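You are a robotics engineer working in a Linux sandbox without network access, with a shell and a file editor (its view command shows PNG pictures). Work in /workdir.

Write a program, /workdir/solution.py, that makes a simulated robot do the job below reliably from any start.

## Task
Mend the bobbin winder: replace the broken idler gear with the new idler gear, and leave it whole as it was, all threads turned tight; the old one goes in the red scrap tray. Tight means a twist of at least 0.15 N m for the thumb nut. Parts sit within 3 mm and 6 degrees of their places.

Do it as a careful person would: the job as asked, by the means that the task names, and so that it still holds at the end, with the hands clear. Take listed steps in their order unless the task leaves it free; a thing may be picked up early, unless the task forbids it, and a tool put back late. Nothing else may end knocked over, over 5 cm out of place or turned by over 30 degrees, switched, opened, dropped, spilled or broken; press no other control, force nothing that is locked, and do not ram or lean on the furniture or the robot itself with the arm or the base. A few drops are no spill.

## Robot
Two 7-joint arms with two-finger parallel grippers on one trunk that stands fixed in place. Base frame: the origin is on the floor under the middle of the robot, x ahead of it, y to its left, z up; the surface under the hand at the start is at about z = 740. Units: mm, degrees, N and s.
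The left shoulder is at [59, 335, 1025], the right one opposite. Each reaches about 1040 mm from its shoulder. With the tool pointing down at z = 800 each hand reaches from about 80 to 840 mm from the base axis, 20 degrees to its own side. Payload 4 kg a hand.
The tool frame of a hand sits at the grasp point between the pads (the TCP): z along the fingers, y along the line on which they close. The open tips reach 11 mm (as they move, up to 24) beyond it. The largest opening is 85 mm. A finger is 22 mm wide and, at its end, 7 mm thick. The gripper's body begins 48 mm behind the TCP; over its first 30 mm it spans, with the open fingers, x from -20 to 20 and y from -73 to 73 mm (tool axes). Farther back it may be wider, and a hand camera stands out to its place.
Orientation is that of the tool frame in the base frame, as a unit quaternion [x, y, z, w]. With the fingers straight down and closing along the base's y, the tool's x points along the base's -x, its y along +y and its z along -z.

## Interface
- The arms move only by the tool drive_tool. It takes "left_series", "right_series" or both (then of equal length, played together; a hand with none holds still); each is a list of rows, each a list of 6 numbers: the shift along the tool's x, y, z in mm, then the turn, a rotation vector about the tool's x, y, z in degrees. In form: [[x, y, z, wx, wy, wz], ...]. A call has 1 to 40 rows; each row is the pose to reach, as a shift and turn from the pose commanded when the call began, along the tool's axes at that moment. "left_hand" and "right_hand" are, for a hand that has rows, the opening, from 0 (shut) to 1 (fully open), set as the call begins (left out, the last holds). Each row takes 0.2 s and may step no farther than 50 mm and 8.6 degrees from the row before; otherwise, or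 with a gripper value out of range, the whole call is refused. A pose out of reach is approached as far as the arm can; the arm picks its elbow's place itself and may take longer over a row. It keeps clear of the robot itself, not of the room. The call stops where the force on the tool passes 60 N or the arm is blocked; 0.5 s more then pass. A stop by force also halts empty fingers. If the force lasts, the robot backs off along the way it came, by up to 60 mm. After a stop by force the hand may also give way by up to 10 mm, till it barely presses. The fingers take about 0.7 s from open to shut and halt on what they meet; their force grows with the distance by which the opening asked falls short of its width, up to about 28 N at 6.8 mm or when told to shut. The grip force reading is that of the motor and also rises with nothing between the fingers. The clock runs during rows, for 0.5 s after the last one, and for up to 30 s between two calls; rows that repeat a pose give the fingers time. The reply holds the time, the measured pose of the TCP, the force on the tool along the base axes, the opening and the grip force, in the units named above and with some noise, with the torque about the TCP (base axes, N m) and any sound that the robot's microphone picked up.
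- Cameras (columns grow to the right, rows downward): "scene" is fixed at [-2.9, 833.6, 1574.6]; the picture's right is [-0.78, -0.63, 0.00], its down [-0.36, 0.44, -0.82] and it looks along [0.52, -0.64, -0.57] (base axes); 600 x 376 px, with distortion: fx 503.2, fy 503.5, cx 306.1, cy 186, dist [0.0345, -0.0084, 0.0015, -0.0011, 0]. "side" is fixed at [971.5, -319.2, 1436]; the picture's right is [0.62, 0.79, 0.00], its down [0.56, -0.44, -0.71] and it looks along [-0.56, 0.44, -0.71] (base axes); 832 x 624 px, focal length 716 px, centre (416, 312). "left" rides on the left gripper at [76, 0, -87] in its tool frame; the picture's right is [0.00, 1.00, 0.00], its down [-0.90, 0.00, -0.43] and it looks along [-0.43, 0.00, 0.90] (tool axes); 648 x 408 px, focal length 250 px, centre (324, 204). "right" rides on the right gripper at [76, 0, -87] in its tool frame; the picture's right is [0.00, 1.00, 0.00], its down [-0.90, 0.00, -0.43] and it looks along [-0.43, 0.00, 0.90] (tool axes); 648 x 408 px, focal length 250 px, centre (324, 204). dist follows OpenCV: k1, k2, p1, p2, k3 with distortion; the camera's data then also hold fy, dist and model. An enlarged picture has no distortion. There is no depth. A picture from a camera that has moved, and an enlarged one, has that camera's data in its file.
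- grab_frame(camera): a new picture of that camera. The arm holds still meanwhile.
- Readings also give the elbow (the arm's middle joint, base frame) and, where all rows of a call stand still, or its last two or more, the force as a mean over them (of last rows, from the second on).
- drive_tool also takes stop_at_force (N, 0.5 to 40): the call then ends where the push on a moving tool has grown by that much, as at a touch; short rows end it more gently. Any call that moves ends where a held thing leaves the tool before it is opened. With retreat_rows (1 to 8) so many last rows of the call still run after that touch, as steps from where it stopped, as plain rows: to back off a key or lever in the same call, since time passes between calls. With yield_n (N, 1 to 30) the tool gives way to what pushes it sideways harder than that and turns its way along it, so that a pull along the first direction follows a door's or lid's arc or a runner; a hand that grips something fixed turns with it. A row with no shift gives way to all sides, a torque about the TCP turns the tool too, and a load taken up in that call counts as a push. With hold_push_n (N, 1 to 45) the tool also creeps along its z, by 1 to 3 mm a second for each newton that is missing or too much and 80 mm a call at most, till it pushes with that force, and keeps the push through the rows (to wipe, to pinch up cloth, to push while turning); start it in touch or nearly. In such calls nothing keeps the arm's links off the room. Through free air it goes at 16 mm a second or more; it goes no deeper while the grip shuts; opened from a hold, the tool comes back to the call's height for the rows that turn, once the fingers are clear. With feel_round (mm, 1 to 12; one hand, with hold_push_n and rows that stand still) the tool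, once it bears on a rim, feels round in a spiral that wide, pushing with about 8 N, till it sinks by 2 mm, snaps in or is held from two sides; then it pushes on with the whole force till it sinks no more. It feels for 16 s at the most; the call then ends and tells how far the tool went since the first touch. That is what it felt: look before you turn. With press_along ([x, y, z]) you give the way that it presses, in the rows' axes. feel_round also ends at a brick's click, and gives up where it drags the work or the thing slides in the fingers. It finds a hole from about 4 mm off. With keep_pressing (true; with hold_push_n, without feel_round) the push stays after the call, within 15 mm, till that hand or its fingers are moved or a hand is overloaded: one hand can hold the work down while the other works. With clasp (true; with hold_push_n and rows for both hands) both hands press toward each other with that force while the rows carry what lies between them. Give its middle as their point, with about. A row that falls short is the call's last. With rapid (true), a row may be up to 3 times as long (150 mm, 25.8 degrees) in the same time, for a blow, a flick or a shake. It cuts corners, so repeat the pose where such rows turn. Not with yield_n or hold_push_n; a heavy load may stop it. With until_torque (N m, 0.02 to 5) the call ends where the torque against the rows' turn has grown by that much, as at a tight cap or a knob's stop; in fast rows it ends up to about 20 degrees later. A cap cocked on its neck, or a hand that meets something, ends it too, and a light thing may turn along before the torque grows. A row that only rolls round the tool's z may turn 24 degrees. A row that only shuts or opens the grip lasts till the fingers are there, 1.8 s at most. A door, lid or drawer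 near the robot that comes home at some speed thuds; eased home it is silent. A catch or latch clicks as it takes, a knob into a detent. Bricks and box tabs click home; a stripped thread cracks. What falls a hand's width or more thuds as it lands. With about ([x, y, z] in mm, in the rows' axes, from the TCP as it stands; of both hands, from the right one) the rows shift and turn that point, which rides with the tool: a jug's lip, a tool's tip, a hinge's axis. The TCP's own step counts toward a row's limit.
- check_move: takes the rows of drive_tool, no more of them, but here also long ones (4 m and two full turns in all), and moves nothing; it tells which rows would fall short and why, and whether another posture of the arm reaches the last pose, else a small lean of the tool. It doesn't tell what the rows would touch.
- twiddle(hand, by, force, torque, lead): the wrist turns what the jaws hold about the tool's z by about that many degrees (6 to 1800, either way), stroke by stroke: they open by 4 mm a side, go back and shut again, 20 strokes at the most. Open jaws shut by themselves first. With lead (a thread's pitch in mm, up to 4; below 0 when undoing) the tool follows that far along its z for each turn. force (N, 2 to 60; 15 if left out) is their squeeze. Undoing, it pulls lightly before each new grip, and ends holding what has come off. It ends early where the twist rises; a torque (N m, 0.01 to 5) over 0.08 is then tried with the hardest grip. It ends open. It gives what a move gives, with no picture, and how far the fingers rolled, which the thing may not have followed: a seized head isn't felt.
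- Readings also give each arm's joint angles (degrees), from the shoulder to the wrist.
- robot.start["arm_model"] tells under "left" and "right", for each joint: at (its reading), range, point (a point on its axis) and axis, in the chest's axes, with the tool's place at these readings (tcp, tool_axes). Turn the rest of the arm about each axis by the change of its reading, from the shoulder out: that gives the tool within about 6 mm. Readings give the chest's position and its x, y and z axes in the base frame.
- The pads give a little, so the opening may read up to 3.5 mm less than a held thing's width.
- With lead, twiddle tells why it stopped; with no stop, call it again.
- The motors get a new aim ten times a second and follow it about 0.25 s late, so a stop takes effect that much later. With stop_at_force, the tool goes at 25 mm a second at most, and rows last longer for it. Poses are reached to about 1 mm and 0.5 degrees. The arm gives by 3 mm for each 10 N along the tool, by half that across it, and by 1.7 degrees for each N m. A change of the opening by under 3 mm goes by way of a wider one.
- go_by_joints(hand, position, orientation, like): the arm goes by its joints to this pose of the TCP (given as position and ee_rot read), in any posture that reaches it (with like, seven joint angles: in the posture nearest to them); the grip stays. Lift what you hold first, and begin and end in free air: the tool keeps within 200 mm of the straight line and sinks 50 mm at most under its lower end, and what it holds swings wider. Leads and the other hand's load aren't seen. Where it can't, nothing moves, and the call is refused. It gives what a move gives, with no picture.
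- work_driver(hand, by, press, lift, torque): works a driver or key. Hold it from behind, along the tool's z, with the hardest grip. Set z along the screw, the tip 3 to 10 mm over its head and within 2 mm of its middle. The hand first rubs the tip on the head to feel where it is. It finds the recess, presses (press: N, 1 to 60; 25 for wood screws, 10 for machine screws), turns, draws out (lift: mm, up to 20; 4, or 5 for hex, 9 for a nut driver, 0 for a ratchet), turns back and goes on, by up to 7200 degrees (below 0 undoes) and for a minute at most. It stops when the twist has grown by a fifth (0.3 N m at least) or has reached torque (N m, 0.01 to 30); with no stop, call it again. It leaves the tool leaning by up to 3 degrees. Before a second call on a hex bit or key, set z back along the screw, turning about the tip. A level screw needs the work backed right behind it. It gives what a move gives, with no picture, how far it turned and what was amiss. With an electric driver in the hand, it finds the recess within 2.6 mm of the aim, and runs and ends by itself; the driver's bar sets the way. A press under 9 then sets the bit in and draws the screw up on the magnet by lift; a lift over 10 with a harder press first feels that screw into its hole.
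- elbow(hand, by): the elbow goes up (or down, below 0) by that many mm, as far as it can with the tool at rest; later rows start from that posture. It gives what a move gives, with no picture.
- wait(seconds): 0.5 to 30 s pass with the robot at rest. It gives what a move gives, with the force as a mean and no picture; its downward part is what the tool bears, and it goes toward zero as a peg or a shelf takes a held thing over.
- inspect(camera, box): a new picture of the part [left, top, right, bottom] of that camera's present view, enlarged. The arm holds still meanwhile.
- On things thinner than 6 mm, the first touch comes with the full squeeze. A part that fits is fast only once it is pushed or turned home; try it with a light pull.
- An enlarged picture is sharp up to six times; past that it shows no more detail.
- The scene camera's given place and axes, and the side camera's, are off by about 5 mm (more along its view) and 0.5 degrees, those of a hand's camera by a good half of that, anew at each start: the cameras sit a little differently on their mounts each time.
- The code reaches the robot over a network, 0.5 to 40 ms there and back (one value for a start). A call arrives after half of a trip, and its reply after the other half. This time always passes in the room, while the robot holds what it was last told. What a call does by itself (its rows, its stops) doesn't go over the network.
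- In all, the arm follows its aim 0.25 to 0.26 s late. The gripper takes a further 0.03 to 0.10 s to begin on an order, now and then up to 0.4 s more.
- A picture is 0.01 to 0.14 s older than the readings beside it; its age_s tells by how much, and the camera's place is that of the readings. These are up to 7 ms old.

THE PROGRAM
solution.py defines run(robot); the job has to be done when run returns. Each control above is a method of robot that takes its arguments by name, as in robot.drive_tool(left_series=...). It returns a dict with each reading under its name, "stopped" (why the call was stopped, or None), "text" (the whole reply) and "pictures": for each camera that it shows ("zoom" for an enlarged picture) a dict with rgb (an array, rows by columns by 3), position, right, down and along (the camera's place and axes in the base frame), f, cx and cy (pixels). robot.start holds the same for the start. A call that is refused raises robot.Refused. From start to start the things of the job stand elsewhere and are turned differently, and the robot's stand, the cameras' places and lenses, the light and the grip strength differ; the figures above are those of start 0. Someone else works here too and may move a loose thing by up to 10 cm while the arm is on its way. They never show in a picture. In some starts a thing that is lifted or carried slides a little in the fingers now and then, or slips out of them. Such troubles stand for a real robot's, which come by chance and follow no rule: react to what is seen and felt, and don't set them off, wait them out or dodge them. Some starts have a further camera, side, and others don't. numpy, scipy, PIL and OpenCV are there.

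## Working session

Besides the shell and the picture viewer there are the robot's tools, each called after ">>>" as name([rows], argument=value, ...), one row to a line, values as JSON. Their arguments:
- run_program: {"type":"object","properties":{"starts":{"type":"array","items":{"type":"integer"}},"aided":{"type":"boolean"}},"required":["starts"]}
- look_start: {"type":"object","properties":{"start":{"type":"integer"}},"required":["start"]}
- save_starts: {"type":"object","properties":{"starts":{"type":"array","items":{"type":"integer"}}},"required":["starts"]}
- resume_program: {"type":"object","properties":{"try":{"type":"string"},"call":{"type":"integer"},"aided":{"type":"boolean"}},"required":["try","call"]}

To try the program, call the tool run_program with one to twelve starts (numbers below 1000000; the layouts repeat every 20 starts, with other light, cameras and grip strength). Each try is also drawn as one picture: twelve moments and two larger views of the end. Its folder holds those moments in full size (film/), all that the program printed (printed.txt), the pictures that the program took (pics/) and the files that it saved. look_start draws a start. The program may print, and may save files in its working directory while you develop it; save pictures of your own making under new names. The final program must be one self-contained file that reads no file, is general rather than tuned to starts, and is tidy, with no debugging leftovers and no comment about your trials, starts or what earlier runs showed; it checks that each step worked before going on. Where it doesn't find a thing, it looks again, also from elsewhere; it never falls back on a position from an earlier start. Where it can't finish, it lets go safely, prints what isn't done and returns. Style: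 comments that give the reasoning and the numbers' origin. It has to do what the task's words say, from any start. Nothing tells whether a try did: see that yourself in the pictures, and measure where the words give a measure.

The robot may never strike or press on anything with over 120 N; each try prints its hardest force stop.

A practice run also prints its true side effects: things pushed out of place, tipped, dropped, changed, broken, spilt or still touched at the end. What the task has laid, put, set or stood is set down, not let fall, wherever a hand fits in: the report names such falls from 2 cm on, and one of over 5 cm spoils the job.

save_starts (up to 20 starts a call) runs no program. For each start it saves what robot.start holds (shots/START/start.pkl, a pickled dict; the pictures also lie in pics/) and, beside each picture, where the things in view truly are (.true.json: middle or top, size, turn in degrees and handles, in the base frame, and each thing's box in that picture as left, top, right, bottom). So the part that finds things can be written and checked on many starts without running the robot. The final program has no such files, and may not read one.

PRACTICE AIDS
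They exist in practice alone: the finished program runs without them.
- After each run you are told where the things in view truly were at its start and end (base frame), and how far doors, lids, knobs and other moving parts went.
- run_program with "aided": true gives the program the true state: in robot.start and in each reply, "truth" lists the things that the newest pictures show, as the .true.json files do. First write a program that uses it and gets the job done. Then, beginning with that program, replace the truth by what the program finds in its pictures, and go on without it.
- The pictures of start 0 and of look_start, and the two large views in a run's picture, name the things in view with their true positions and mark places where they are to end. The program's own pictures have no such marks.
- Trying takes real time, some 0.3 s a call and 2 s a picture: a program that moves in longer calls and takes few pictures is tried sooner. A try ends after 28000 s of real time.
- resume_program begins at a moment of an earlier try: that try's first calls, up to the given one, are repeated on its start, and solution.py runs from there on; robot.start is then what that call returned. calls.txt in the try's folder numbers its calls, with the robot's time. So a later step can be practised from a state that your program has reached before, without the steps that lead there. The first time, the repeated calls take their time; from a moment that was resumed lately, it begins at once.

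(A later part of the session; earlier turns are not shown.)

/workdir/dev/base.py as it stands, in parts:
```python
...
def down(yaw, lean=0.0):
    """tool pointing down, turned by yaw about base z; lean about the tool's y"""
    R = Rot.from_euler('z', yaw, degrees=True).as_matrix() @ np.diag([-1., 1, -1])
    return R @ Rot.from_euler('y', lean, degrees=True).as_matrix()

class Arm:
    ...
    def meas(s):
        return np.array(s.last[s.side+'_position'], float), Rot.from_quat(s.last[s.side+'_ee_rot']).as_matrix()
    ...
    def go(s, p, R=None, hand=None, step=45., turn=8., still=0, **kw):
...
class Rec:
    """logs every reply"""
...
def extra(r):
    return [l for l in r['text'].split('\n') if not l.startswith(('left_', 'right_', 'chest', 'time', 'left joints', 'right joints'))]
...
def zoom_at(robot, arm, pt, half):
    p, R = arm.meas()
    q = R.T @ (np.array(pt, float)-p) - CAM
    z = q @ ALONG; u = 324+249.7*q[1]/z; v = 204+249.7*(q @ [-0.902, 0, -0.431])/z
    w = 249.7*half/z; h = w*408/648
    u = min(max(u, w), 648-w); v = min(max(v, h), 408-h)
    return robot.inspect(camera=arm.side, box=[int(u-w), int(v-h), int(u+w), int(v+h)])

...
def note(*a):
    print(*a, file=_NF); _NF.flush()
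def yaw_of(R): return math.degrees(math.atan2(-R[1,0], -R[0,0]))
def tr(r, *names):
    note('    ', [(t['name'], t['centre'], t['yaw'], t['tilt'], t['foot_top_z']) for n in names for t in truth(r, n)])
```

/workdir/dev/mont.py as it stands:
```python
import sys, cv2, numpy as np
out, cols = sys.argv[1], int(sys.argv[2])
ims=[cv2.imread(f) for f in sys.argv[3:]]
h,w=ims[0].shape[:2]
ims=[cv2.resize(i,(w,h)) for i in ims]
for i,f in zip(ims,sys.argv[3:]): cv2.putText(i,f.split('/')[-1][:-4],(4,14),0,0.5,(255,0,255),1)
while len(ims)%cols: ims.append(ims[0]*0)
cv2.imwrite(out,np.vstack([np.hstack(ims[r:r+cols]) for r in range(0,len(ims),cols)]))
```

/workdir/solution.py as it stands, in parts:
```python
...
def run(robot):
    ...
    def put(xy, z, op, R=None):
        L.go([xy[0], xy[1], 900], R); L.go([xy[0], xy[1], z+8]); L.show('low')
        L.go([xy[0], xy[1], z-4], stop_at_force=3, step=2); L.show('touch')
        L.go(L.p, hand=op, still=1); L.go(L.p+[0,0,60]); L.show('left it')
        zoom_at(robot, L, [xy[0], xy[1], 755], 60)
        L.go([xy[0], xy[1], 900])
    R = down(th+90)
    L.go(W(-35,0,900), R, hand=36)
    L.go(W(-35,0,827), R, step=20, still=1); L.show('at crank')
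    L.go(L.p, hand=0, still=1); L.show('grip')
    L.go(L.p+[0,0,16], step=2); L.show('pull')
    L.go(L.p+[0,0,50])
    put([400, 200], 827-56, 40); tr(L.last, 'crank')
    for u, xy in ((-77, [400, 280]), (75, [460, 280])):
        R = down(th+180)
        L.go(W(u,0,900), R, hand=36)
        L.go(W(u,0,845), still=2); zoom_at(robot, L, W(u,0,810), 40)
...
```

```bash
cd /workdir; cat > dev/jl.py <<'EOF'
import sys, json, numpy as np
from scipy.spatial.transform import Rotation as Rot
for l in open(sys.argv[1]+'/log.txt'):
    d=json.loads(l); r=d['r']
    if 'left_position' not in r or d['call'] in ('inspect','grab_frame'): continue
    R=Rot.from_quat(r['left_ee_rot']).as_matrix()
    print(d['n'],d['call'][:5],r['time'],r['left_position'],round(np.degrees(np.arctan2(-R[1,0],-R[0,0]))),[round(x) for x in r['left_joint angles']],[round(x) for x in r['left_elbow']],[x.split(':')[1] for x in r['text'].split('\n') if x.startswith('left joints')])
EOF
python3 dev/jl.py runs/005_start0; tail -1 runs/005_start0/log.txt | cut -c1-600; ls -l --time-style=full-iso runs/005_start0 solution.py
```

```text
1 drive 2.9 [486.6, 242.1, 1012.8] 0 [-10, 22, -30, 89, 12, 72, 158] [211, 362, 1415] []
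2 drive 4.9 [558.5, 148.4, 900.9] -15 [3, 41, -31, 80, 22, 64, 159] [333, 324, 1342] [' [40.0, -360.0]']
3 drive 7.2 [558.2, 148.8, 826.9] -15 [4, 46, -28, 85, 25, 54, 156] [364, 318, 1317] [' [40.0, -360.0]']
4 drive 8.3 [558.3, 148.9, 826.9] -15 [4, 46, -28, 85, 25, 54, 156] [364, 318, 1317] [' [40.0, -360.0]']
5 drive 10.4 [559.1, 148.7, 842.9] -15 [3, 45, -29, 84, 24, 57, 156] [357, 321, 1324] [' [40.0, -360.0]']
6 drive 11.3 [557.8, 148.4, 892.8] -15 [2, 42, -31, 81, 22, 63, 158] [337, 326, 1342] [' [40.0, -360.0]']
7 drive 13.4 [399.6, 199.3, 901.7] -15 [-6, 23, -36, 113, 17, 49, 157] [217, 354, 1415] [' [80.0, -360.0]']
8 drive 15.3 [398.6, 199.0, 780.5] -15 [4, 36, -23, 121, 29, 28, 146] [307, 318, 1364] [' [70.0, -360.0]']
9 drive 17.1 [400.0, 199.6, 770.7] -15 [5, 38, -22, 121, 30, 26, 145] [312, 312, 1362] [' [70.0, -360.0]']
10 drive 18.2 [400.0, 199.6, 770.7] -15 [5, 38, -22, 121, 30, 26, 145] [312, 312, 1362] [' [70.0, -360.0]']
11 drive 19.1 [399.7, 199.1, 829.8] -15 [-1, 30, -30, 119, 25, 37, 150] [270, 339, 1387] [' [70.0, -360.0]']
13 drive 20.0 [399.3, 199.7, 897.8] -15 [-7, 23, -36, 114, 18, 48, 156] [218, 356, 1414] [' [80.0, -360.0]']
14 drive 22.9 [569.6, 188.9, 898.7] 74 [10, 38, -9, 82, 6, 61, 85] [311, 287, 1359] [' [130.0, -310.0]']
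15 drive 24.3 [568.3, 187.9, 843.5] 74 [11, 42, -8, 86, 7, 54, 84] [338, 283, 1338] [' [130.0, -310.0]']
17 drive 25.8 [568.6, 188.2, 819.0] 74 [11, 44, -8, 87, 8, 50, 84] [345, 281, 1331] [' [130.0, -310.0]']
18 twidd 85.1 [569.2, 189.7, 821.0] -106 [31, 45, 27, 87, -22, 53, -72] [320, 179, 1321] []
20 twidd 157.2 [568.9, 189.1, 822.8] -106 [29, 44, 22, 87, -18, 53, -76] [322, 191, 1324] []
22 twidd 228.7 [569.5, 188.5, 830.6] -106 [29, 44, 22, 86, -16, 54, -77] [320, 192, 1326] []
25 drive 230.3 [568.8, 189.6, 845.8] -106 [29, 42, 22, 85, -16, 56, -78] [313, 194, 1334] [' [310.0, -130.0]']
27 drive 231.3 [568.6, 189.1, 895.9] -106 [30, 39, 23, 82, -14, 63, -79] [293, 204, 1353] [' [310.0, -130.0]']
28 drive 236.5 [399.7, 280.8, 900.0] 75 [-11, 18, -24, 118, 10, 46, 86] [185, 359, 1424] [' [160.0, -350.0]']
29 drive 237.6 [399.2, 279.5, 775.5] 75 [-2, 34, -14, 126, 21, 22, 76] [294, 346, 1374] [' [150.0, -340.0]']
30 drive 239.4 [400.3, 280.1, 765.0] 75 [-2, 36, -13, 126, 22, 20, 75] [306, 339, 1369] [' [150.0, -340.0]']
31 drive 240.6 [400.2, 280.1, 765.0] 75 [-2, 36, -13, 126, 22, 20, 75] [306, 339, 1369] [' [150.0, -340.0]']
32 drive 241.6 [401.0, 279.6, 824.8] 75 [-7, 27, -20, 123, 18, 32, 79] [247, 361, 1397] [' [150.0, -340.0]']
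34 drive 242.6 [399.8, 277.5, 902.5] 75 [-12, 18, -26, 117, 11, 47, 85] [185, 363, 1425] [' [160.0, -350.0]']
35 drive 244.5 [529.2, 40.8, 901.0] 75 [19, 42, -23, 76, 17, 66, 62] [328, 241, 1337] [' [140.0, -290.0]']
36 drive 245.8 [528.5, 39.1, 846.0] 75 [20, 46, -22, 80, 18, 58, 60] [343, 233, 1317] [' [140.0, -290.0]']
38 drive 247.3 [526.4, 40.5, 820.2] 75 [20, 48, -21, 82, 19, 54, 59] [352, 228, 1312] [' [140.0, -290.0]']
39 twidd 309.3 [528.4, 40.9, 824.2] -16 [55, 51, 44, 82, -38, 62, -168] [256, 64, 1287] []
41 twidd 378.1 [528.3, 43.1, 827.4] -15 [54, 50, 43, 83, -37, 61, -169] [256, 70, 1291] []
43 twidd 446.9 [529.8, 42.3, 829.0] -15 [55, 50, 43, 83, -36, 61, -170] [254, 68, 1292] []
45 twidd 465.3 [526.9, 42.6, 834.5] -15 [55, 49, 43, 83, -36, 62, -170] [254, 66, 1296] []
48 drive 466.8 [527.2, 43.0, 850.0] -15 [56, 48, 44, 82, -35, 63, -170] [247, 72, 1305] [' [360.0, -20.0]']
50 drive 467.8 [527.2, 43.0, 899.8] -15 [56, 45, 46, 79, -32, 70, -172] [234, 87, 1323] [' [360.0, -20.0]']
51 drive 470.1 [481.3, 208.8, 899.7] 47 [57, 83, 120, 103, -76, 117, -175] [304, -9, 1074] [' [360.0, 0.0]']
52 drive 471.3 [479.4, 206.2, 817.2] 47 [57, 94, 118, 108, -86, 117, -176] [300, -14, 989] [' [350.0, 0.0]']
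53 drive 473.0 [478.7, 206.9, 806.8] 46 [57, 96, 117, 108, -87, 117, -175] [300, -11, 978] [' [350.0, 0.0]']
54 drive 474.9 [479.0, 205.9, 805.5] 46 [57, 96, 117, 108, -87, 117, -176] [301, -13, 981] [' [350.0, 0.0]']
55 drive 475.8 [480.7, 205.9, 866.0] 46 [57, 87, 118, 105, -79, 116, -175] [305, -15, 1038] [' [360.0, 0.0]']
57 drive 476.7 [461.1, 279.8, 898.3] 46 [54, 71, 109, 109, -66, 101, -166] [306, 14, 1152] [' [360.0, -10.0]']
58 drive 480.0 [568.7, 109.9, 888.3] -15 [58, 72, 96, 78, -73, 100, -143] [280, -8, 1151] [' [360.0, -30.0]']
62 drive 482.1 [562.2, 122.2, 888.2] 22 [55, 85, 117, 81, -89, 117, -175] [311, -6, 1058] [' [350.0, 0.0]']
{"n": 66, "call": "inspect", "kw": {"camera": "side", "box": [390, 270, 580, 420]}, "r": {"stopped": null, "text": "4.16 times; it has an f, cx and cy of its own", "4.16 times; it has an f, cx and cy of its own": "", "truth": [{"name": "bobbin winder bed", "centre": [549.0, 115.0, 773.0], "size": [190.0, 96.0, 66.0], "yaw": -106.0, "tilt": 0, "foot_top_z": [740.0, 806.0]}, {"name": "drive gear", "centre": [558.0, 149.0, 784.0], "size": [53.0, 53.0, 44.0], "yaw": -106.0, "tilt": 0, "foot_top_z": [762.0, 805.0]}, {"name": "spindle gear", "centre": [537.0, 74.0, 787.0], "size": [17.0, 17.0, 50.0]
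-rw-r--r-- 1 agent agent 5758 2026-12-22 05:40:07.902307475 +0000 solution.py

runs/005_start0:
total 1704
-rw-r--r-- 1 agent agent    1330 1970-01-01 00:00:00.000000000 +0000 calls.txt
drwxr-xr-x 2 agent agent    4096 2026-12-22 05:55:33.870265890 +0000 film
-rw-r--r-- 1 agent agent 1508837 1970-01-01 00:00:00.000000000 +0000 film.png
-rw-r--r-- 1 agent agent  201396 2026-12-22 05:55:07.850267059 +0000 log.txt
-rw-r--r-- 1 agent agent    5997 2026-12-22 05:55:04.770267197 +0000 notes.txt
drwxr-xr-x 2 agent agent    4096 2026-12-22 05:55:07.821881578 +0000 pics
-rw-r--r-- 1 agent agent       0 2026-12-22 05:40:37.125315710 +0000 printed.txt
-rw-r--r-- 1 agent agent    5758 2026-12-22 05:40:36.593945782 +0000 solution.py
```

```bash
cd /workdir; cat > dev/e5.py <<'EOF'
POSE = (548.79, 115.13, -105.32)
def W(u, v, z):
    c, s = math.cos(math.radians(POSE[2])), math.sin(math.radians(POSE[2]))
    return np.array([POSE[0]+c*u-s*v, POSE[1]+s*u+c*v, z])
def run(robot):
    robot = Rec(robot)
    L = Arm(robot, 'left'); Rr = Arm(robot, 'right')
    Rr.go([380,-380,1080])
    th = POSE[2]
    def st(tag):
        p, R = L.meas()
        note(robot.n, tag, L.last['time'], 'err', np.round(p-L.p, 1), 'rot', np.round(Rot.from_matrix(R @ L.R.T).as_rotvec(degrees=True), 2), [round(x) for x in L.last['left_joint angles']], extra(L.last))
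    def watch(n=3):
        st('moved')
        for i in range(n):
            L.last = robot.wait(seconds=0.5); st('  wait')
        for i in range(2):
            L.go(L.p); st('  still')
    R = down(th+180)
    L.go(W(75,0,900), R, hand=36); watch()
    L.go(W(75,0,845), R); watch()
    zoom_at(robot, L, W(75,0,810), 40)
    L.go(L.p+[0.5,0,0]); st('+.5x'); zoom_at(robot, L, W(75,0,810), 40)
    L.go(L.p+[0.5,0,0]); st('+.5x'); zoom_at(robot, L, W(75,0,810), 40)
    L.go(L.p+[0,0.5,0]); st('+.5y'); zoom_at(robot, L, W(75,0,810), 40)
    L.go(L.p+[-1,-0.5,0]); st('back'); zoom_at(robot, L, W(75,0,810), 40)
    def roll(deg, per, **kw):
        n = math.ceil(abs(deg)/per)
        rows = [[0,0,0,0,0,-deg*(i+1)/n] for i in range(n)]
        L.last = robot.drive_tool(left_series=rows, **kw)
        L.R = L.R @ Rot.from_euler('z', -deg, degrees=True).as_matrix()
    roll(-45, 23); st('roll')
    for i in range(3):
        roll(90, 23); st('roll 90'); zoom_at(robot, L, W(75,0,810), 40)
    roll(-270, 23); st('roll -270'); zoom_at(robot, L, W(75,0,810), 40)
    roll(270, 23); st('roll 270'); watch(1)
    roll(-270, 25, rapid=True); st('roll -270 rapid'); watch(1)
    roll(270, 12); st('roll 270 slow'); 
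    roll(-135, 23); st('roll -135'); watch(1)
    L.go(W(75,0,865), step=4); st('slow up')
    L.go(W(75,0,845), step=4); st('slow down')
    L.go(W(75,0,865), step=4); st('slow up')
    L.go(W(75,0,845), step=4, stop_at_force=5); L.p = W(75,0,845); st('guarded down')
EOF
cat dev/base.py dev/e5.py > solution.py
```

```text
(no output)
```

>>> run_program(starts=[0])

```text
start 0: the program ran to its end; ended at 58 s after 48 calls; force stops 0; side effects: none; picture: runs/006_start0/film.png
truly, at the start (base frame, mm): bobbin winder bed middle [549.0, 115.0, 773.0], turned -105.0 degrees; drive gear middle [558.0, 149.0, 784.0], turned -105.0 degrees; spindle gear middle [537.0, 74.0, 787.0], turned -105.0 degrees; idler gear middle [410.0, 50.0, 751.0], turned -7.0 degrees; bridge plate middle [549.0, 116.0, 790.0], turned -105.0 degrees; thumb nut middle [569.0, 189.0, 802.0], turned -105.0 degrees; thumb nut middle [529.0, 43.0, 802.0], turned -105.0 degrees; crank middle [542.0, 153.0, 820.0], turned -105.0 degrees; broken idler gear middle [545.0, 103.0, 773.0], turned -105.0 degrees; red scrap tray top [585.0, -157.0, 744.0], turned 100.0 degrees; spares dish middle [533.0, 362.0, 748.0], turned -101.0 degrees; scrap tray middle [585.0, -157.0, 748.0], turned -80.0 degrees; bobbin winder leaflet middle [782.0, 143.0, 873.0], turned -86.0 degrees
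truly, at the end (base frame, mm): bobbin winder bed middle [549.0, 115.0, 773.0], turned -105.0 degrees; drive gear middle [558.0, 149.0, 784.0], turned -105.0 degrees; spindle gear middle [537.0, 74.0, 787.0], turned -105.0 degrees; idler gear middle [410.0, 50.0, 751.0], turned -7.0 degrees; bridge plate middle [549.0, 116.0, 790.0], turned -105.0 degrees; thumb nut middle [569.0, 189.0, 802.0], turned -105.0 degrees; thumb nut middle [529.0, 43.0, 802.0], turned -105.0 degrees; crank middle [542.0, 153.0, 820.0], turned -105.0 degrees; broken idler gear middle [545.0, 103.0, 773.0], turned -105.0 degrees; red scrap tray top [585.0, -157.0, 744.0], turned 100.0 degrees; scrap tray middle [585.0, -157.0, 748.0], turned -80.0 degrees; bobbin winder leaflet middle [782.0, 143.0, 873.0], turned -86.0 degrees; spares dish middle [533.0, 362.0, 748.0], turned -101.0 degrees
```

```bash
cd /workdir; cat runs/006_start0/notes.txt; cat runs/006_start0/printed.txt
```

```text
2 moved 5.4 err [-0.5  0.2 -0.9] rot [0.2  0.3  0.37] [25, 40, -11, 76, 8, 64, 68] []
3   wait 6.4 err [-0.6  0.2 -0.9] rot [0.02 0.16 0.11] [25, 40, -11, 76, 8, 64, 68] []
4   wait 7.4 err [-0.6  0.2 -0.9] rot [0.02 0.16 0.11] [25, 40, -11, 76, 8, 64, 68] []
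5   wait 8.4 err [-0.6  0.2 -0.9] rot [0.02 0.16 0.11] [25, 40, -11, 76, 8, 64, 68] []
6   still 9.1 err [-0.6  0.2 -0.9] rot [0.02 0.16 0.11] [25, 40, -11, 76, 8, 64, 68] []
7   still 9.8 err [-0.6  0.2 -0.9] rot [0.02 0.16 0.11] [25, 40, -11, 76, 8, 64, 68] []
8 moved 10.7 err [0.2 1.6 0.2] rot [0.02 0.16 0.11] [25, 44, -11, 80, 9, 57, 67] []
9   wait 11.7 err [0.2 1.5 0.6] rot [0.02 0.16 0.11] [25, 44, -11, 80, 9, 57, 67] []
10   wait 12.7 err [0.2 1.5 0.5] rot [0.02 0.16 0.11] [25, 44, -11, 80, 9, 57, 67] []
11   wait 13.8 err [0.2 1.5 0.5] rot [0.02 0.16 0.11] [25, 44, -11, 80, 9, 57, 67] []
12   still 14.5 err [0.2 1.5 0.5] rot [0.02 0.16 0.11] [25, 44, -11, 80, 9, 57, 67] []
13   still 15.2 err [0.2 1.5 0.5] rot [0.02 0.16 0.05] [25, 44, -11, 80, 9, 57, 67] []
15 +.5x 15.9 err [0.4 0.8 0.4] rot [0.02 0.16 0.05] [25, 44, -11, 80, 9, 57, 67] []
17 +.5x 16.6 err [-0.2  0.9  0.4] rot [0.02 0.16 0.11] [25, 44, -11, 80, 9, 57, 67] []
19 +.5y 17.4 err [-0.2  0.4  0.4] rot [0.02 0.16 0.11] [25, 44, -11, 80, 9, 57, 67] []
21 back 18.1 err [-0.1  0.4  0.3] rot [0.02 0.16 0.05] [25, 44, -11, 80, 9, 57, 67] []
23 roll 19.1 err [0.2 0.2 0. ] rot [ 0.06 -0.22 -0.25] [9, 51, -43, 80, 37, 64, 93] []
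24 roll 90 20.9 err [ 0.3 -0.7  0.1] rot [-0.1   0.06  0.32] [45, 45, 24, 81, -20, 58, 43] []
26 roll 90 22.7 err [ 0.  -0.6  0.2] rot [-0.14  0.08  0.12] [62, 56, 62, 82, -50, 72, -25] []
28 roll 90 24.8 err [ 0.2 -0.4 -0.4] rot [-0.1   0.06  0.32] [67, 67, 82, 82, -66, 86, -107] []
30 roll -270 28.9 err [-0.2  0.3  1. ] rot [-0.22 -0.06 -0.25] [3, 58, -60, 79, 51, 71, 84] []
32 roll 270 33.1 err [0.1 0.  1.1] rot [-0.06 -0.1   0.42] [63, 56, 63, 82, -51, 73, -115] []
32 moved 33.1 err [0.1 0.  1.1] rot [-0.06 -0.1   0.42] [63, 56, 63, 82, -51, 73, -115] []
33   wait 34.1 err [ 0.5 -0.4  0.5] rot [-0.06 -0.1   0.16] [62, 56, 63, 82, -51, 72, -115] []
34   still 34.9 err [ 0.5 -0.4  0.6] rot [-0.06 -0.1   0.16] [62, 56, 63, 82, -51, 72, -115] []
35   still 35.6 err [ 0.5 -0.4  0.5] rot [-0.06 -0.1   0.16] [62, 56, 63, 82, -51, 72, -115] []
36 roll -270 rapid 39.9 err [ 0.4 -0.5  0.2] rot [-0.08 -0.14 -0.02] [4, 56, -56, 79, 47, 69, 86] []
36 moved 39.9 err [ 0.4 -0.5  0.2] rot [-0.08 -0.14 -0.02] [4, 56, -56, 79, 47, 69, 86] []
37   wait 40.9 err [ 0.3 -0.5  0.1] rot [-0.08 -0.14  0.23] [4, 56, -55, 79, 47, 69, 86] []
38   still 41.6 err [ 0.3 -0.5  0.1] rot [-0.08 -0.14  0.23] [4, 56, -55, 79, 47, 69, 86] []
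39   still 42.4 err [ 0.2 -0.5  0. ] rot [-0.08 -0.14  0.23] [4, 56, -55, 79, 47, 69, 86] []
40 roll 270 slow 47.5 err [ 0.3 -0.5 -0.6] rot [0.12 0.2  0.22] [38, 44, 11, 80, -9, 57, -144] []
41 roll -135 49.9 err [ 0.4 -0.6  0.2] rot [ 0.21 -0.14 -0.19] [4, 57, -58, 79, 49, 70, -50] []
41 moved 49.9 err [ 0.4 -0.6  0.2] rot [ 0.21 -0.14 -0.19] [4, 57, -58, 79, 49, 70, -50] []
42   wait 50.9 err [ 0.4 -0.6  0. ] rot [ 0.34 -0.05  0.15] [4, 57, -57, 79, 49, 70, -51] []
43   still 51.6 err [ 0.4 -0.6  0.1] rot [ 0.34 -0.05  0.15] [4, 57, -57, 79, 49, 70, -51] []
44   still 52.3 err [ 0.4 -0.6  0.1] rot [ 0.34 -0.05  0.15] [4, 57, -57, 79, 49, 70, -51] []
45 slow up 53.8 err [ 0.6 -0.9  0.3] rot [ 0.34 -0.05  0.15] [4, 56, -58, 78, 48, 72, -49] []
46 slow down 55.3 err [-0.6 -0.4  0.1] rot [ 0.34 -0.05  0.15] [4, 57, -57, 79, 48, 70, -50] []
47 slow up 56.8 err [-0.2 -0.1  0.3] rot [ 0.34 -0.05  0.26] [4, 55, -57, 78, 47, 72, -49] []
48 guarded down 58.4 err [-1.1 -0.7 -0.3] rot [0. 0. 0.] [4, 57, -57, 79, 49, 70, -51] []
```

```bash
cd /workdir; cat > dev/camoff.py <<'EOF'
import sys, json, glob, numpy as np
from scipy.spatial.transform import Rotation as Rot
for run in sys.argv[1:]:
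    pics=sorted(glob.glob(run+'/pics/*zoom.json')); k=0; last=None
    for l in open(run+'/log.txt'):
        d=json.loads(l); r=d['r']
        if 'left_position' in r: last=r
        if d['call']=='inspect':
            c=json.load(open(pics[k])); k+=1
            if d['kw']['camera']!='left': continue
            R=Rot.from_quat(last['left_ee_rot']).as_matrix()
            C=np.array([c['right'],c['down'],c['along']]).T
            a=np.radians(25.5); N=np.array([[0,1,0],[-np.cos(a),0,-np.sin(a)],[-np.sin(a),0,np.cos(a)]]).T
            print(pics[k-1][-13:-5],last['left_position'],round(np.degrees(np.arctan2(-R[1,0],-R[0,0]))),np.round(R.T@(np.array(c['position'])-last['left_position']),2),np.round(Rot.from_matrix(R.T@C@N.T).as_rotvec(degrees=True),2), c['f'], c['age_s'])
EOF
python3 dev/camoff.py runs/006_start0 runs/005_start0
```

```text
016_zoom [529.2, 44.3, 845.5] 75 [ 75.82   0.28 -87.87] [ 0.06  0.04 -0.03] 1155.8 0.016
019_zoom [529.9, 43.6, 845.4] 75 [ 75.82   0.28 -87.87] [ 0.07  0.04 -0.03] 1144.7 0.039
021_zoom [529.8, 43.7, 845.4] 75 [ 75.79   0.28 -87.77] [0.07 0.04 0.04] 1144.7 0.016
023_zoom [529.8, 43.7, 845.4] 75 [ 75.79   0.28 -87.87] [0.07 0.04 0.04] 1144.7 0.016
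025_zoom [528.9, 43.2, 845.3] 75 [ 76.03  -0.09 -87.77] [ 0.04  0.04 -0.03] 1155.8 0.017
028_zoom [529.3, 42.1, 845.1] 120 [ 76.05  -0.22 -87.82] [ 0.01  0.01 -0.01] 1164.1 0.043
031_zoom [529.0, 42.2, 845.2] -150 [ 76.23  -0.35 -87.89] [-0.11  0.08 -0.02] 1157.8 0.015
033_zoom [529.2, 42.4, 844.6] -60 [ 76.5    0.19 -87.88] [-0.03 -0.01 -0.  ] 1147.6 0.042
036_zoom [528.8, 43.1, 846.0] 29 [ 76.18   0.34 -87.82] [ 0.09 -0.11 -0.01] 1164.1 0.045
015_zoom [399.7, 199.1, 829.8] -15 [ 76.53   0.51 -87.92] [ 0.01 -0.08  0.02] 961.2 0.031
020_zoom [568.3, 187.9, 843.5] 74 [ 76.05   0.3  -87.82] [0.14 0.03 0.01] 1147.6 0.039
031_zoom [569.5, 188.5, 830.6] -106 [ 76.53  -0.13 -87.91] [-0.1   0.02  0.01] 970.3 0.025
041_zoom [401.0, 279.6, 824.8] 75 [ 75.97   0.52 -87.66] [ 0.08  0.04 -0.06] 940.8 0.033
045_zoom [528.5, 39.1, 846.0] 75 [ 76.12  -0.12 -87.53] [ 0.02 -0.01  0.04] 1181.1 0.047
058_zoom [526.9, 42.6, 834.5] -15 [ 76.36   0.4  -87.95] [ 0.01 -0.05 -0.01] 974.8 0.018
068_zoom [480.7, 205.9, 866.0] 46 [ 76.24   0.41 -87.7 ] [ 0.02 -0.04 -0.05] 1225.9 0.041
071_zoom [568.7, 109.9, 888.3] -15 [ 76.57   0.17 -87.91] [-0.01 -0.07 -0.02] 515.3 0.038
072_zoom [568.7, 109.9, 888.3] -15 [ 76.57   0.17 -87.91] [-0.01 -0.07 -0.02] 1304.9 0.015
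073_zoom [568.7, 109.9, 888.3] -15 [ 76.57   0.17 -87.91] [-0.01 -0.07 -0.02] 1306.2 0.025
075_zoom [562.2, 122.2, 888.2] 22 [ 76.21   0.38 -87.68] [ 0.05 -0.03 -0.04] 368.6 0.015
076_zoom [562.2, 122.2, 888.2] 22 [ 76.21   0.38 -87.68] [ 0.05 -0.03 -0.04] 1435.0 0.025
077_zoom [562.2, 122.2, 888.2] 22 [ 76.21   0.38 -87.68] [ 0.05 -0.03 -0.04] 1207.6 0.035
```

```bash
cd /workdir; cat > dev/arm2.py <<'EOF'
class Arm2:
    def __init__(s, robot, side, yaw=0.):
        s.r, s.side, s.last = robot, side, robot.start
        s.p = np.array(robot.start[side+'_position'], float); s.yaw = yaw; s.lean = 0.
    @property
    def R(s): return down(s.yaw, s.lean)
    def meas(s):
        return np.array(s.last[s.side+'_position'], float), Rot.from_quat(s.last[s.side+'_ee_rot']).as_matrix()
    def F(s): return np.array(s.last[s.side+'_contact_force'])
    def go(s, p=None, yaw=None, lean=None, hand=None, step=45., turn=8., first=0, still=0, **kw):
        p = s.p if p is None else np.array(p, float); yaw = s.yaw if yaw is None else yaw; lean = s.lean if lean is None else lean
        n = max(1, math.ceil(np.linalg.norm(p-s.p)/step), math.ceil(math.hypot(yaw-s.yaw, lean-s.lean)/turn))
        rows = [[0.]*6]*first
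        for i in range(1, n+1):
            t = i/n
            rv = Rot.from_matrix(s.R.T @ down(s.yaw+(yaw-s.yaw)*t, s.lean+(lean-s.lean)*t)).as_rotvec(degrees=True)
            rows.append([float(x) for x in np.r_[s.R.T @ (p-s.p)*t, rv]])
        rows += [rows[-1]]*still
        a = {s.side+'_series': rows}
        if hand is not None: a[s.side+'_hand'] = min(1., hand/85.)
        s.last = s.r.drive_tool(**a, **kw)
        if s.last['stopped']:
            m, R = s.meas(); d = p-s.p
            if d @ d > 0.01: s.p = s.p + d*np.clip((m-s.p) @ d/(d @ d), 0, 1)
            s.yaw = s.yaw + (yaw-s.yaw)/2 + ((yaw_of(R)-(s.yaw+yaw)/2+180) % 360-180) if yaw != s.yaw else yaw
        else: s.p, s.yaw, s.lean = p, yaw, lean
        return s.last
    def settle(s, p, tol=0.3):
        for i in range(4):
            e = np.array(p)-s.meas()[0]
            if np.hypot(*e[:2]) < tol and abs(e[2]) < 0.7: break
            s.go(s.p+e)
    show = Arm.show
EOF
cat > dev/e6.py <<'EOF'
POSE = (548.79, 115.13, -105.32)
def W(u, v, z):
    c, s = math.cos(math.radians(POSE[2])), math.sin(math.radians(POSE[2]))
    return np.array([POSE[0]+c*u-s*v, POSE[1]+s*u+c*v, z])
UP = np.array([0, 0, 1.])
def run(robot):
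    robot = Rec(robot)
    L = Arm2(robot, 'left'); Rr = Arm2(robot, 'right')
    Rr.go([380,-380,1080])
    th = POSE[2]
    side = lambda: robot.inspect(camera='side', box=[390, 270, 580, 420])
    def put(xy, z, op, yaw=None, lean=None, half=60):
        L.go([xy[0], xy[1], 880], yaw, lean); L.go([xy[0], xy[1], z+5])
        L.go([xy[0], xy[1], z-4], stop_at_force=3, step=2); L.show('touch')
        L.go(hand=op); L.go(L.p+60*UP, lean=0, first=0); L.show('left it')
        zoom_at(robot, L, [xy[0], xy[1], 755], half)
        L.go([xy[0], xy[1], 880])
    def at(p, yaw=None, hand=None, over=25):
        L.go([p[0], p[1], 880], yaw, hand=hand); L.go(p+over*UP); L.settle(p+over*UP)
        L.go(p, step=10); L.settle(p)
    at(W(-35,0,827), th+90, 34); L.show('at crank')
    L.go(hand=0); L.show('grip')
    L.go(L.p+16*UP, step=2); L.show('pull')
    L.go(L.p+50*UP)
    zoom_at(robot, L, L.p+[-10,0,0], 70)
    put([400, 200], 827-56, 40); tr(L.last, 'crank')
    for u, xy in ((-77, [400, 280]), (75, [460, 280])):
        y0 = th+180
        at(W(u,0,824.5), y0, 31); L.show('at nut')
        for i in range(13):
            L.go(L.p+0.5*UP, y0+180, hand=15, first=1, turn=23, rapid=True); L.show('stroke')
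            if i in (0, 12): tr(L.last, 'thumb nut', 'bobbin winder bed', 'spindle gear')
            if i < 12: L.go(None, y0, hand=30, first=1, turn=23)
        L.go(L.p+12*UP, step=2, stop_at_force=6); L.show('lift'); tr(L.last, 'thumb nut'); side()
        L.go(L.p+40*UP)
        zoom_at(robot, L, L.p-15*UP, 40)
        put(xy, 824.5-54, 40); tr(L.last, 'thumb nut')
    at(W(-1,0,810.8), th+180, 38); L.show('at plate')
    L.go(hand=0); L.show('grip')
    robot.grab_frame(camera='left')
    for i in range(4):
        L.go(L.p+7.5*UP, step=2.5, stop_at_force=10, still=2); L.show('lift'); tr(L.last, 'bridge plate', 'drive gear', 'spindle gear')
    side()
    L.go(L.p+40*UP)
    robot.grab_frame(camera='left')
    zoom_at(robot, L, W(75,0,L.p[2]-17), 35)
    zoom_at(robot, L, W(43,0,L.p[2]-17), 35)
    zoom_at(robot, L, W(-55,0,L.p[2]-17), 45)
    put([320, 120], 810.8-46, 40, half=150); tr(L.last, 'bridge plate')
    for yaw in (th+90, th+180, th+270):
        R = down(yaw)
        L.go(W(0,0,880) - R[:,0]*20, yaw)
        zoom_at(robot, L, W(0,0,790), 120 if yaw != th+180 else 170)
        zoom_at(robot, L, W(-56,0,790), 45)
        zoom_at(robot, L, W(59,0,790), 45)
    side()
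    at(W(13,0,799), th+180, 32); L.show('at old')
    L.go(hand=0); L.show('grip')
    L.go(L.p+25*UP, step=2.5, stop_at_force=10); L.show('lift'); tr(L.last, 'broken idler gear', 'drive gear', 'spindle gear')
    L.go(L.p+50*UP)
    zoom_at(robot, L, L.p-20*UP, 45); side()
    put([575, -140], 799-18, 36, yaw=45); tr(L.last, 'broken idler gear')
    for yaw in (th+180,):
        L.go(W(13,0,850), yaw)
        zoom_at(robot, L, W(13,0,770), 60)
    side()
    at(np.array([410, 50, 777.]), th+180, 40, over=60); L.show('at new')
    zoom_at(robot, L, [410, 50, 755], 45)
    L.go(hand=0); L.show('grip')
    L.go(L.p+100*UP); tr(L.last, 'idler gear')
    zoom_at(robot, L, L.p-20*UP, 45)
    L.go(W(13,0,850)); L.show('end')
EOF
cat dev/base.py dev/arm2.py dev/e6.py > solution.py
```

```text
(no output)
```

>>> run_program(starts=[0], aided=true)

```text
start 0: the program ran to its end; ended at 312 s after 193 calls; force stops 0; side effects: winder idler is still touched; picture: runs/007_start0/film.png
truly, at the start (base frame, mm): bobbin winder bed middle [549.0, 115.0, 773.0], turned -105.0 degrees; drive gear middle [558.0, 149.0, 784.0], turned -105.0 degrees; spindle gear middle [537.0, 74.0, 787.0], turned -105.0 degrees; idler gear middle [410.0, 50.0, 751.0], turned -7.0 degrees; bridge plate middle [549.0, 116.0, 790.0], turned -105.0 degrees; thumb nut middle [569.0, 189.0, 802.0], turned -105.0 degrees; thumb nut middle [529.0, 43.0, 802.0], turned -105.0 degrees; crank middle [542.0, 153.0, 820.0], turned -105.0 degrees; broken idler gear middle [545.0, 103.0, 773.0], turned -105.0 degrees; red scrap tray top [585.0, -157.0, 744.0], turned 100.0 degrees; spares dish middle [533.0, 362.0, 748.0], turned -101.0 degrees; scrap tray middle [585.0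, -157.0, 748.0], turned -80.0 degrees; bobbin winder leaflet middle [782.0, 143.0, 873.0], turned -86.0 degrees
truly, at the end (base frame, mm): bobbin winder bed middle [547.0, 114.0, 773.0], turned -105.0 degrees; drive gear middle [557.0, 148.0, 784.0], turned -105.0 degrees; spindle gear middle [536.0, 73.0, 787.0], turned -105.0 degrees; idler gear middle [544.0, 103.0, 826.0], turned 3.0 degrees; bridge plate middle [320.0, 118.0, 744.0], turned -105.0 degrees; thumb nut middle [401.0, 280.0, 748.0], turned 97.0 degrees; thumb nut middle [460.0, 280.0, 748.0], turned 98.0 degrees; crank middle [371.0, 208.0, 757.0], turned -105.0 degrees; broken idler gear middle [574.0, -140.0, 755.0], turned -135.0 degrees; red scrap tray top [585.0, -157.0, 744.0], turned 100.0 degrees; bobbin winder leaflet middle [782.0, 143.0, 873.0], turned -86.0 degrees; spares dish middle [533.0, 362.0, 748.0], turned -101.0 degrees; scrap tray middle [585.0, -157.0, 748.0], turned -80.0 degrees
```

```bash
cd /workdir; R=runs/007_start0; cat $R/notes.txt | cut -c1-200 | sed 's/stopped in row.*/STOP/'; cat $R/printed.txt
```

```text
12 at crank t 11.8 cmd [558.4 149.6 826.8] pos [558.3, 149.4, 826.4] yaw -15.2 F [0.6, -1.2, 0.3] Tz 0.0 o 34.1 gf 0.1  
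13 grip t 12.9 cmd [558.4 149.6 826.8] pos [558.4, 149.2, 826.6] yaw -15.2 F [1.1, -0.9, 0.7] Tz -0.02 o 22.0 gf 27.7  
14 pull t 15.0 cmd [558.4 149.6 842.8] pos [558.7, 149.6, 842.8] yaw -15.2 F [0.4, -0.3, -0.2] Tz 0.01 o 22.0 gf 27.8  ['heard: pop']
19 touch t 21.5 cmd [400.  200.  770.2] pos [399.2, 200.2, 770.2] yaw -15.2 F [0.5, -0.2, 0.3] Tz -0.02 o 22.0 gf 28.0 STOP
21 left it t 23.4 cmd [400.  200.  830.2] pos [398.5, 199.2, 832.2] yaw -15.2 F [-0.3, 0.9, -1.0] Tz 0.03 o 40.1 gf 0.1  
     [('crank', [371.0, 208.0, 757.0], -105.0, 32, [723.0, 792.0])]
34 at nut t 34.8 cmd [568.8 189.9 825.4] pos [569.1, 189.8, 825.5] yaw 74.6 F [0.3, 0.2, 0.6] Tz 0.0 o 31.0 gf 0.0  
35 stroke t 38.2 cmd [568.8 189.9 825.9] pos [568.9, 189.3, 826.0] yaw -105.3 F [-3.4, -1.4, -0.5] Tz 0.0 o 23.9 gf 27.6  
     [('thumb nut', [569.0, 190.0, 802.0], 74.0, 0, [794.0, 810.0]), ('thumb nut', [529.0, 43.0, 802.0], -105.0, 0, [794.0, 810.0]), ('bobbin winder bed', [549.0, 115.0, 773.0], -105.0, 0, [740.0, 806
37 stroke t 45.2 cmd [568.8 189.9 826.4] pos [567.5, 190.9, 826.4] yaw -105.0 F [0.3, 3.1, 0.2] Tz 0.01 o 23.8 gf 22.8  
39 stroke t 51.6 cmd [568.8 189.9 826.9] pos [567.4, 190.6, 827.0] yaw -104.8 F [-1.2, 4.9, 0.1] Tz -0.02 o 23.8 gf 22.2  
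41 stroke t 58.8 cmd [568.8 189.9 827.4] pos [567.5, 190.6, 826.3] yaw -104.7 F [-2.8, 5.3, 0.0] Tz -0.02 o 24.3 gf 28.1  
43 stroke t 65.8 cmd [568.8 189.9 827.9] pos [567.3, 189.9, 827.2] yaw -105.0 F [-1.8, 5.8, -1.3] Tz 0.01 o 24.0 gf 22.5  
45 stroke t 72.7 cmd [568.8 189.9 828.4] pos [567.7, 190.7, 828.2] yaw -105.0 F [-2.3, 5.9, 0.0] Tz 0.0 o 24.0 gf 26.8  
47 stroke t 79.6 cmd [568.8 189.9 828.9] pos [567.5, 190.2, 829.5] yaw -105.1 F [-4.4, 2.5, 1.3] Tz -0.01 o 23.4 gf 22.4  
49 stroke t 86.5 cmd [568.8 189.9 829.4] pos [568.2, 189.6, 828.9] yaw -104.8 F [-3.2, 4.4, -0.5] Tz -0.02 o 23.5 gf 27.4  
51 stroke t 92.9 cmd [568.8 189.9 829.9] pos [567.9, 190.2, 829.4] yaw -105.0 F [-1.6, 2.1, -0.3] Tz -0.05 o 23.7 gf 27.1  
53 stroke t 99.2 cmd [568.8 189.9 830.4] pos [567.8, 189.8, 829.3] yaw -104.9 F [-1.5, 4.9, 0.2] Tz -0.06 o 23.4 gf 27.2  
55 stroke t 105.9 cmd [568.8 189.9 830.9] pos [567.5, 190.5, 830.3] yaw -104.7 F [-2.9, 4.8, -0.2] Tz -0.04 o 22.8 gf 27.0  
57 stroke t 113.0 cmd [568.8 189.9 831.4] pos [567.7, 189.8, 832.4] yaw -105.1 F [-3.7, 3.6, 0.5] Tz 0.01 o 22.4 gf 26.4  
59 stroke t 119.9 cmd [568.8 189.9 831.9] pos [567.6, 189.3, 831.9] yaw -105.1 F [-2.8, 3.1, 0.6] Tz 0.01 o 22.1 gf 27.4  
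     [('thumb nut', [568.0, 190.0, 809.0], 97.0, 0, [801.0, 817.0]), ('thumb nut', [529.0, 43.0, 802.0], -105.0, 0, [794.0, 810.0]), ('bobbin winder bed', [548.0, 115.0, 773.0], -105.0, 0, [740.0, 806
60 lift t 121.6 cmd [568.8 189.9 843.9] pos [567.9, 189.1, 843.6] yaw -105.5 F [-0.4, 0.1, 0.0] Tz -0.01 o 22.1 gf 27.0  
     [('thumb nut', [568.0, 189.0, 821.0], 97.0, 0, [812.0, 829.0]), ('thumb nut', [529.0, 43.0, 802.0], -105.0, 0, [794.0, 810.0])]
66 touch t 127.2 cmd [400. 280. 771.] pos [400.9, 278.8, 771.0] yaw -105.1 F [-0.4, -1.0, 1.2] Tz -0.01 o 22.1 gf 27.5 STOP
68 left it t 129.2 cmd [400. 280. 831.] pos [399.5, 280.3, 832.4] yaw -105.1 F [0.5, 0.6, 0.9] Tz 0.0 o 40.4 gf 0.0  
     [('thumb nut', [401.0, 280.0, 748.0], 97.0, 0, [740.0, 756.0]), ('thumb nut', [529.0, 43.0, 802.0], -105.0, 0, [794.0, 810.0])]
79 at nut t 141.8 cmd [528.5  42.4 823.7] pos [528.6, 42.1, 823.8] yaw 74.6 F [0.6, 0.0, -0.3] Tz 0.01 o 31.8 gf 0.1  
80 stroke t 145.9 cmd [528.5  42.4 824.2] pos [528.6, 42.8, 824.6] yaw -105.2 F [-4.5, 2.8, 0.5] Tz -0.03 o 24.1 gf 27.3  
     [('thumb nut', [401.0, 280.0, 748.0], 97.0, 0, [740.0, 756.0]), ('thumb nut', [529.0, 43.0, 802.0], 75.0, 0, [794.0, 810.0]), ('bobbin winder bed', [548.0, 115.0, 773.0], -105.0, 0, [740.0, 806.0
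82 stroke t 152.9 cmd [528.5  42.4 824.7] pos [528.7, 43.2, 824.9] yaw -105.0 F [-3.3, 4.2, 0.5] Tz -0.03 o 24.1 gf 22.3  
84 stroke t 160.0 cmd [528.5  42.4 825.2] pos [529.2, 43.5, 825.8] yaw -105.0 F [-2.6, 4.3, -0.1] Tz -0.01 o 24.1 gf 22.1  
86 stroke t 168.1 cmd [528.5  42.4 825.7] pos [528.6, 43.0, 826.3] yaw -104.9 F [0.2, 2.7, -0.3] Tz -0.02 o 24.0 gf 27.6  
88 stroke t 174.4 cmd [528.5  42.4 826.2] pos [528.0, 42.4, 826.2] yaw -105.0 F [-1.2, 4.0, -3.4] Tz -0.01 o 24.2 gf 22.4  
90 stroke t 181.4 cmd [528.5  42.4 826.7] pos [527.9, 42.5, 827.1] yaw -105.1 F [-1.1, 5.3, 0.2] Tz 0.0 o 24.0 gf 27.5  
92 stroke t 188.4 cmd [528.5  42.4 827.2] pos [528.0, 42.2, 828.2] yaw -105.0 F [-1.3, 2.1, 0.2] Tz -0.03 o 24.0 gf 22.2  
94 stroke t 194.7 cmd [528.5  42.4 827.7] pos [527.8, 42.6, 827.6] yaw -105.1 F [1.2, 3.2, -0.1] Tz -0.02 o 23.7 gf 27.5  
96 stroke t 200.8 cmd [528.5  42.4 828.2] pos [527.6, 40.7, 827.9] yaw -105.1 F [-2.3, 0.9, -0.1] Tz -0.03 o 23.7 gf 23.1  
98 stroke t 207.1 cmd [528.5  42.4 828.7] pos [527.7, 41.2, 828.0] yaw -105.4 F [-0.8, 1.4, -3.2] Tz -0.04 o 23.6 gf 27.6  
100 stroke t 213.2 cmd [528.5  42.4 829.2] pos [527.1, 41.5, 829.3] yaw -105.4 F [-0.8, 0.9, 0.7] Tz 0.04 o 23.6 gf 22.1  
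102 stroke t 219.6 cmd [528.5  42.4 829.7] pos [527.5, 41.0, 830.8] yaw -105.4 F [-0.9, 0.1, -0.4] Tz -0.05 o 23.7 gf 27.6  
104 stroke t 225.7 cmd [528.5  42.4 830.2] pos [527.6, 41.2, 831.6] yaw -105.0 F [-3.2, 4.3, 1.0] Tz -0.05 o 23.6 gf 22.4  
     [('thumb nut', [401.0, 280.0, 748.0], 97.0, 0, [740.0, 756.0]), ('thumb nut', [528.0, 41.0, 809.0], 84.0, 0, [801.0, 817.0]), ('bobbin winder bed', [547.0, 114.0, 773.0], -105.0, 0, [740.0, 806.0
105 lift t 227.4 cmd [528.5  42.4 842.2] pos [527.7, 41.4, 842.0] yaw -105.2 F [-0.3, 0.8, 0.5] Tz -0.01 o 23.6 gf 22.4  
     [('thumb nut', [401.0, 280.0, 748.0], 97.0, 0, [740.0, 756.0]), ('thumb nut', [528.0, 42.0, 820.0], 84.0, 0, [812.0, 828.0])]
111 touch t 233.9 cmd [460.  280.  770.6] pos [460.4, 279.6, 770.6] yaw -105.3 F [0.7, 0.4, 0.2] Tz -0.02 o 22.5 gf 27.0 STOP
113 left it t 236.1 cmd [460.  280.  830.6] pos [458.5, 278.6, 831.3] yaw -105.3 F [-0.4, -0.2, -1.5] Tz 0.03 o 40.3 gf 0.0  
     [('thumb nut', [401.0, 280.0, 748.0], 97.0, 0, [740.0, 756.0]), ('thumb nut', [460.0, 280.0, 748.0], 98.0, 0, [740.0, 756.0])]
123 at plate t 247.7 cmd [548.4 117.1 809.7] pos [549.2, 116.0, 810.5] yaw 74.6 F [-0.2, -0.2, -0.7] Tz -0.02 o 38.4 gf 0.0  
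124 grip t 248.8 cmd [548.4 117.1 809.7] pos [548.7, 116.1, 810.5] yaw 74.6 F [-2.4, 0.8, 1.4] Tz 0.03 o 25.7 gf 27.7  
126 lift t 250.3 cmd [548.4 117.1 817.2] pos [548.6, 116.9, 815.7] yaw 74.6 F [-2.4, 0.2, -1.3] Tz 0.02 o 25.7 gf 27.6  
     [('bridge plate', [548.0, 115.0, 795.0], -105.0, 0, [791.0, 799.0]), ('drive gear', [557.0, 148.0, 784.0], -105.0, 0, [762.0, 805.0]), ('spindle gear', [536.0, 73.0, 787.0], -105.0, 0, [762.0, 81
127 lift t 251.8 cmd [548.4 117.1 824.7] pos [548.4, 116.2, 824.7] yaw 74.6 F [-1.8, 0.3, -0.7] Tz 0.04 o 25.7 gf 27.5  
     [('bridge plate', [548.0, 115.0, 804.0], -105.0, 0, [800.0, 808.0]), ('drive gear', [557.0, 148.0, 784.0], -105.0, 0, [762.0, 805.0]), ('spindle gear', [536.0, 73.0, 787.0], -105.0, 0, [762.0, 81
128 lift t 253.4 cmd [548.4 117.1 832.2] pos [548.4, 117.4, 832.3] yaw 74.6 F [0.0, -0.1, -1.6] Tz 0.02 o 25.7 gf 28.0  
     [('bridge plate', [548.0, 116.0, 812.0], -105.0, 0, [808.0, 816.0]), ('drive gear', [557.0, 148.0, 784.0], -105.0, 0, [762.0, 805.0]), ('spindle gear', [536.0, 73.0, 787.0], -105.0, 0, [762.0, 81
129 lift t 254.9 cmd [548.4 117.1 839.7] pos [548.9, 116.7, 840.1] yaw 74.6 F [-0.1, 1.0, -0.8] Tz 0.01 o 25.7 gf 27.9  
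     [('bridge plate', [549.0, 115.0, 820.0], -105.0, 0, [816.0, 824.0]), ('drive gear', [557.0, 148.0, 784.0], -105.0, 0, [762.0, 805.0]), ('spindle gear', [536.0, 73.0, 787.0], -105.0, 0, [762.0, 81
138 touch t 262.2 cmd [320.  120.  764.8] pos [320.2, 119.5, 764.8] yaw 74.6 F [-0.2, 0.9, -0.6] Tz 0.01 o 25.7 gf 28.0 STOP
140 left it t 264.1 cmd [320.  120.  824.8] pos [321.5, 120.0, 823.9] yaw 74.6 F [0.1, -0.3, 0.5] Tz -0.02 o 40.7 gf 0.0  
     [('bridge plate', [320.0, 118.0, 744.0], -105.0, 0, [740.0, 748.0])]
162 at old t 281.7 cmd [545.4 102.6 799. ] pos [545.2, 102.4, 798.4] yaw 74.9 F [0.1, 0.0, -0.2] Tz -0.01 o 32.7 gf 0.1  
163 grip t 282.6 cmd [545.4 102.6 799. ] pos [544.4, 102.4, 798.6] yaw 74.8 F [-2.8, 0.5, -0.1] Tz 0.03 o 21.9 gf 28.3  
164 lift t 285.9 cmd [545.4 102.6 824. ] pos [545.1, 102.8, 822.8] yaw 74.9 F [0.7, 0.5, -0.6] Tz 0.0 o 21.9 gf 28.3  
     [('broken idler gear', [545.0, 102.0, 797.0], -105.0, 0, [786.0, 808.0]), ('drive gear', [557.0, 148.0, 784.0], -105.0, 0, [762.0, 805.0]), ('spindle gear', [536.0, 73.0, 787.0], -105.0, 0, [762.
170 touch t 291.6 cmd [ 575.  -140.   780.5] pos [575.5, -140.0, 780.5] yaw 44.9 F [0.2, -0.6, 0.8] Tz -0.03 o 21.9 gf 27.5 STOP
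172 left it t 293.4 cmd [ 575.  -140.   840.5] pos [575.1, -139.6, 840.0] yaw 44.8 F [-0.5, 0.2, 0.3] Tz -0.01 o 35.8 gf 0.2  
     [('broken idler gear', [574.0, -140.0, 755.0], -135.0, 0, [744.0, 766.0])]
188 at new t 307.5 cmd [409.7  50.4 776.4] pos [409.9, 50.6, 777.2] yaw 74.5 F [0.3, -0.1, 0.7] Tz 0.0 o 39.8 gf 0.0  
190 grip t 308.6 cmd [409.7  50.4 776.4] pos [409.9, 50.6, 777.3] yaw 74.5 F [-0.6, 0.8, 0.2] Tz 0.03 o 21.6 gf 28.1  
     [('idler gear', [409.0, 50.0, 852.0], 3.0, 0, [841.0, 863.0])]
193 end t 311.8 cmd [545.4 102.6 850. ] pos [544.1, 103.9, 851.7] yaw 74.5 F [-0.2, 0.0, 0.8] Tz 0.02 o 20.8 gf 27.8  
```

```bash
cd /workdir; R=runs/007_start0; ls $R/pics/*.png | xargs -n1 basename | tr '\n' ' '; P=($(ls $R/pics/*.png | tail -n +5)); python3 dev/mont.py v/m.jpg 3 ${P[0]} ${P[1]} ${P[3]} ${P[6]} ${P[8]} ${P[10]} ${P[11]} ${P[13]} ${P[14]}; python3 dev/mont.py v/m2.jpg 3 ${P[15]} ${P[16]} ${P[17]} ${P[18]} ${P[25]} ${P[27]} ${P[28]} ${P[29]} ${P[30]} ${P[31]}
```

```text
000_left.png 000_right.png 000_scene.png 000_side.png 018_zoom.png 026_zoom.png 079_zoom.png 081_zoom.png 088_zoom.png 134_zoom.png 136_zoom.png 142_zoom.png 154_left.png 159_zoom.png 162_left.png 163_zoom.png 164_zoom.png 165_zoom.png 171_zoom.png 174_zoom.png 175_zoom.png 176_zoom.png 179_zoom.png 180_zoom.png 181_zoom.png 183_zoom.png 184_zoom.png 185_zoom.png 186_zoom.png 198_zoom.png 199_zoom.png 205_zoom.png 208_zoom.png 209_zoom.png 222_zoom.png 225_zoom.png 
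```

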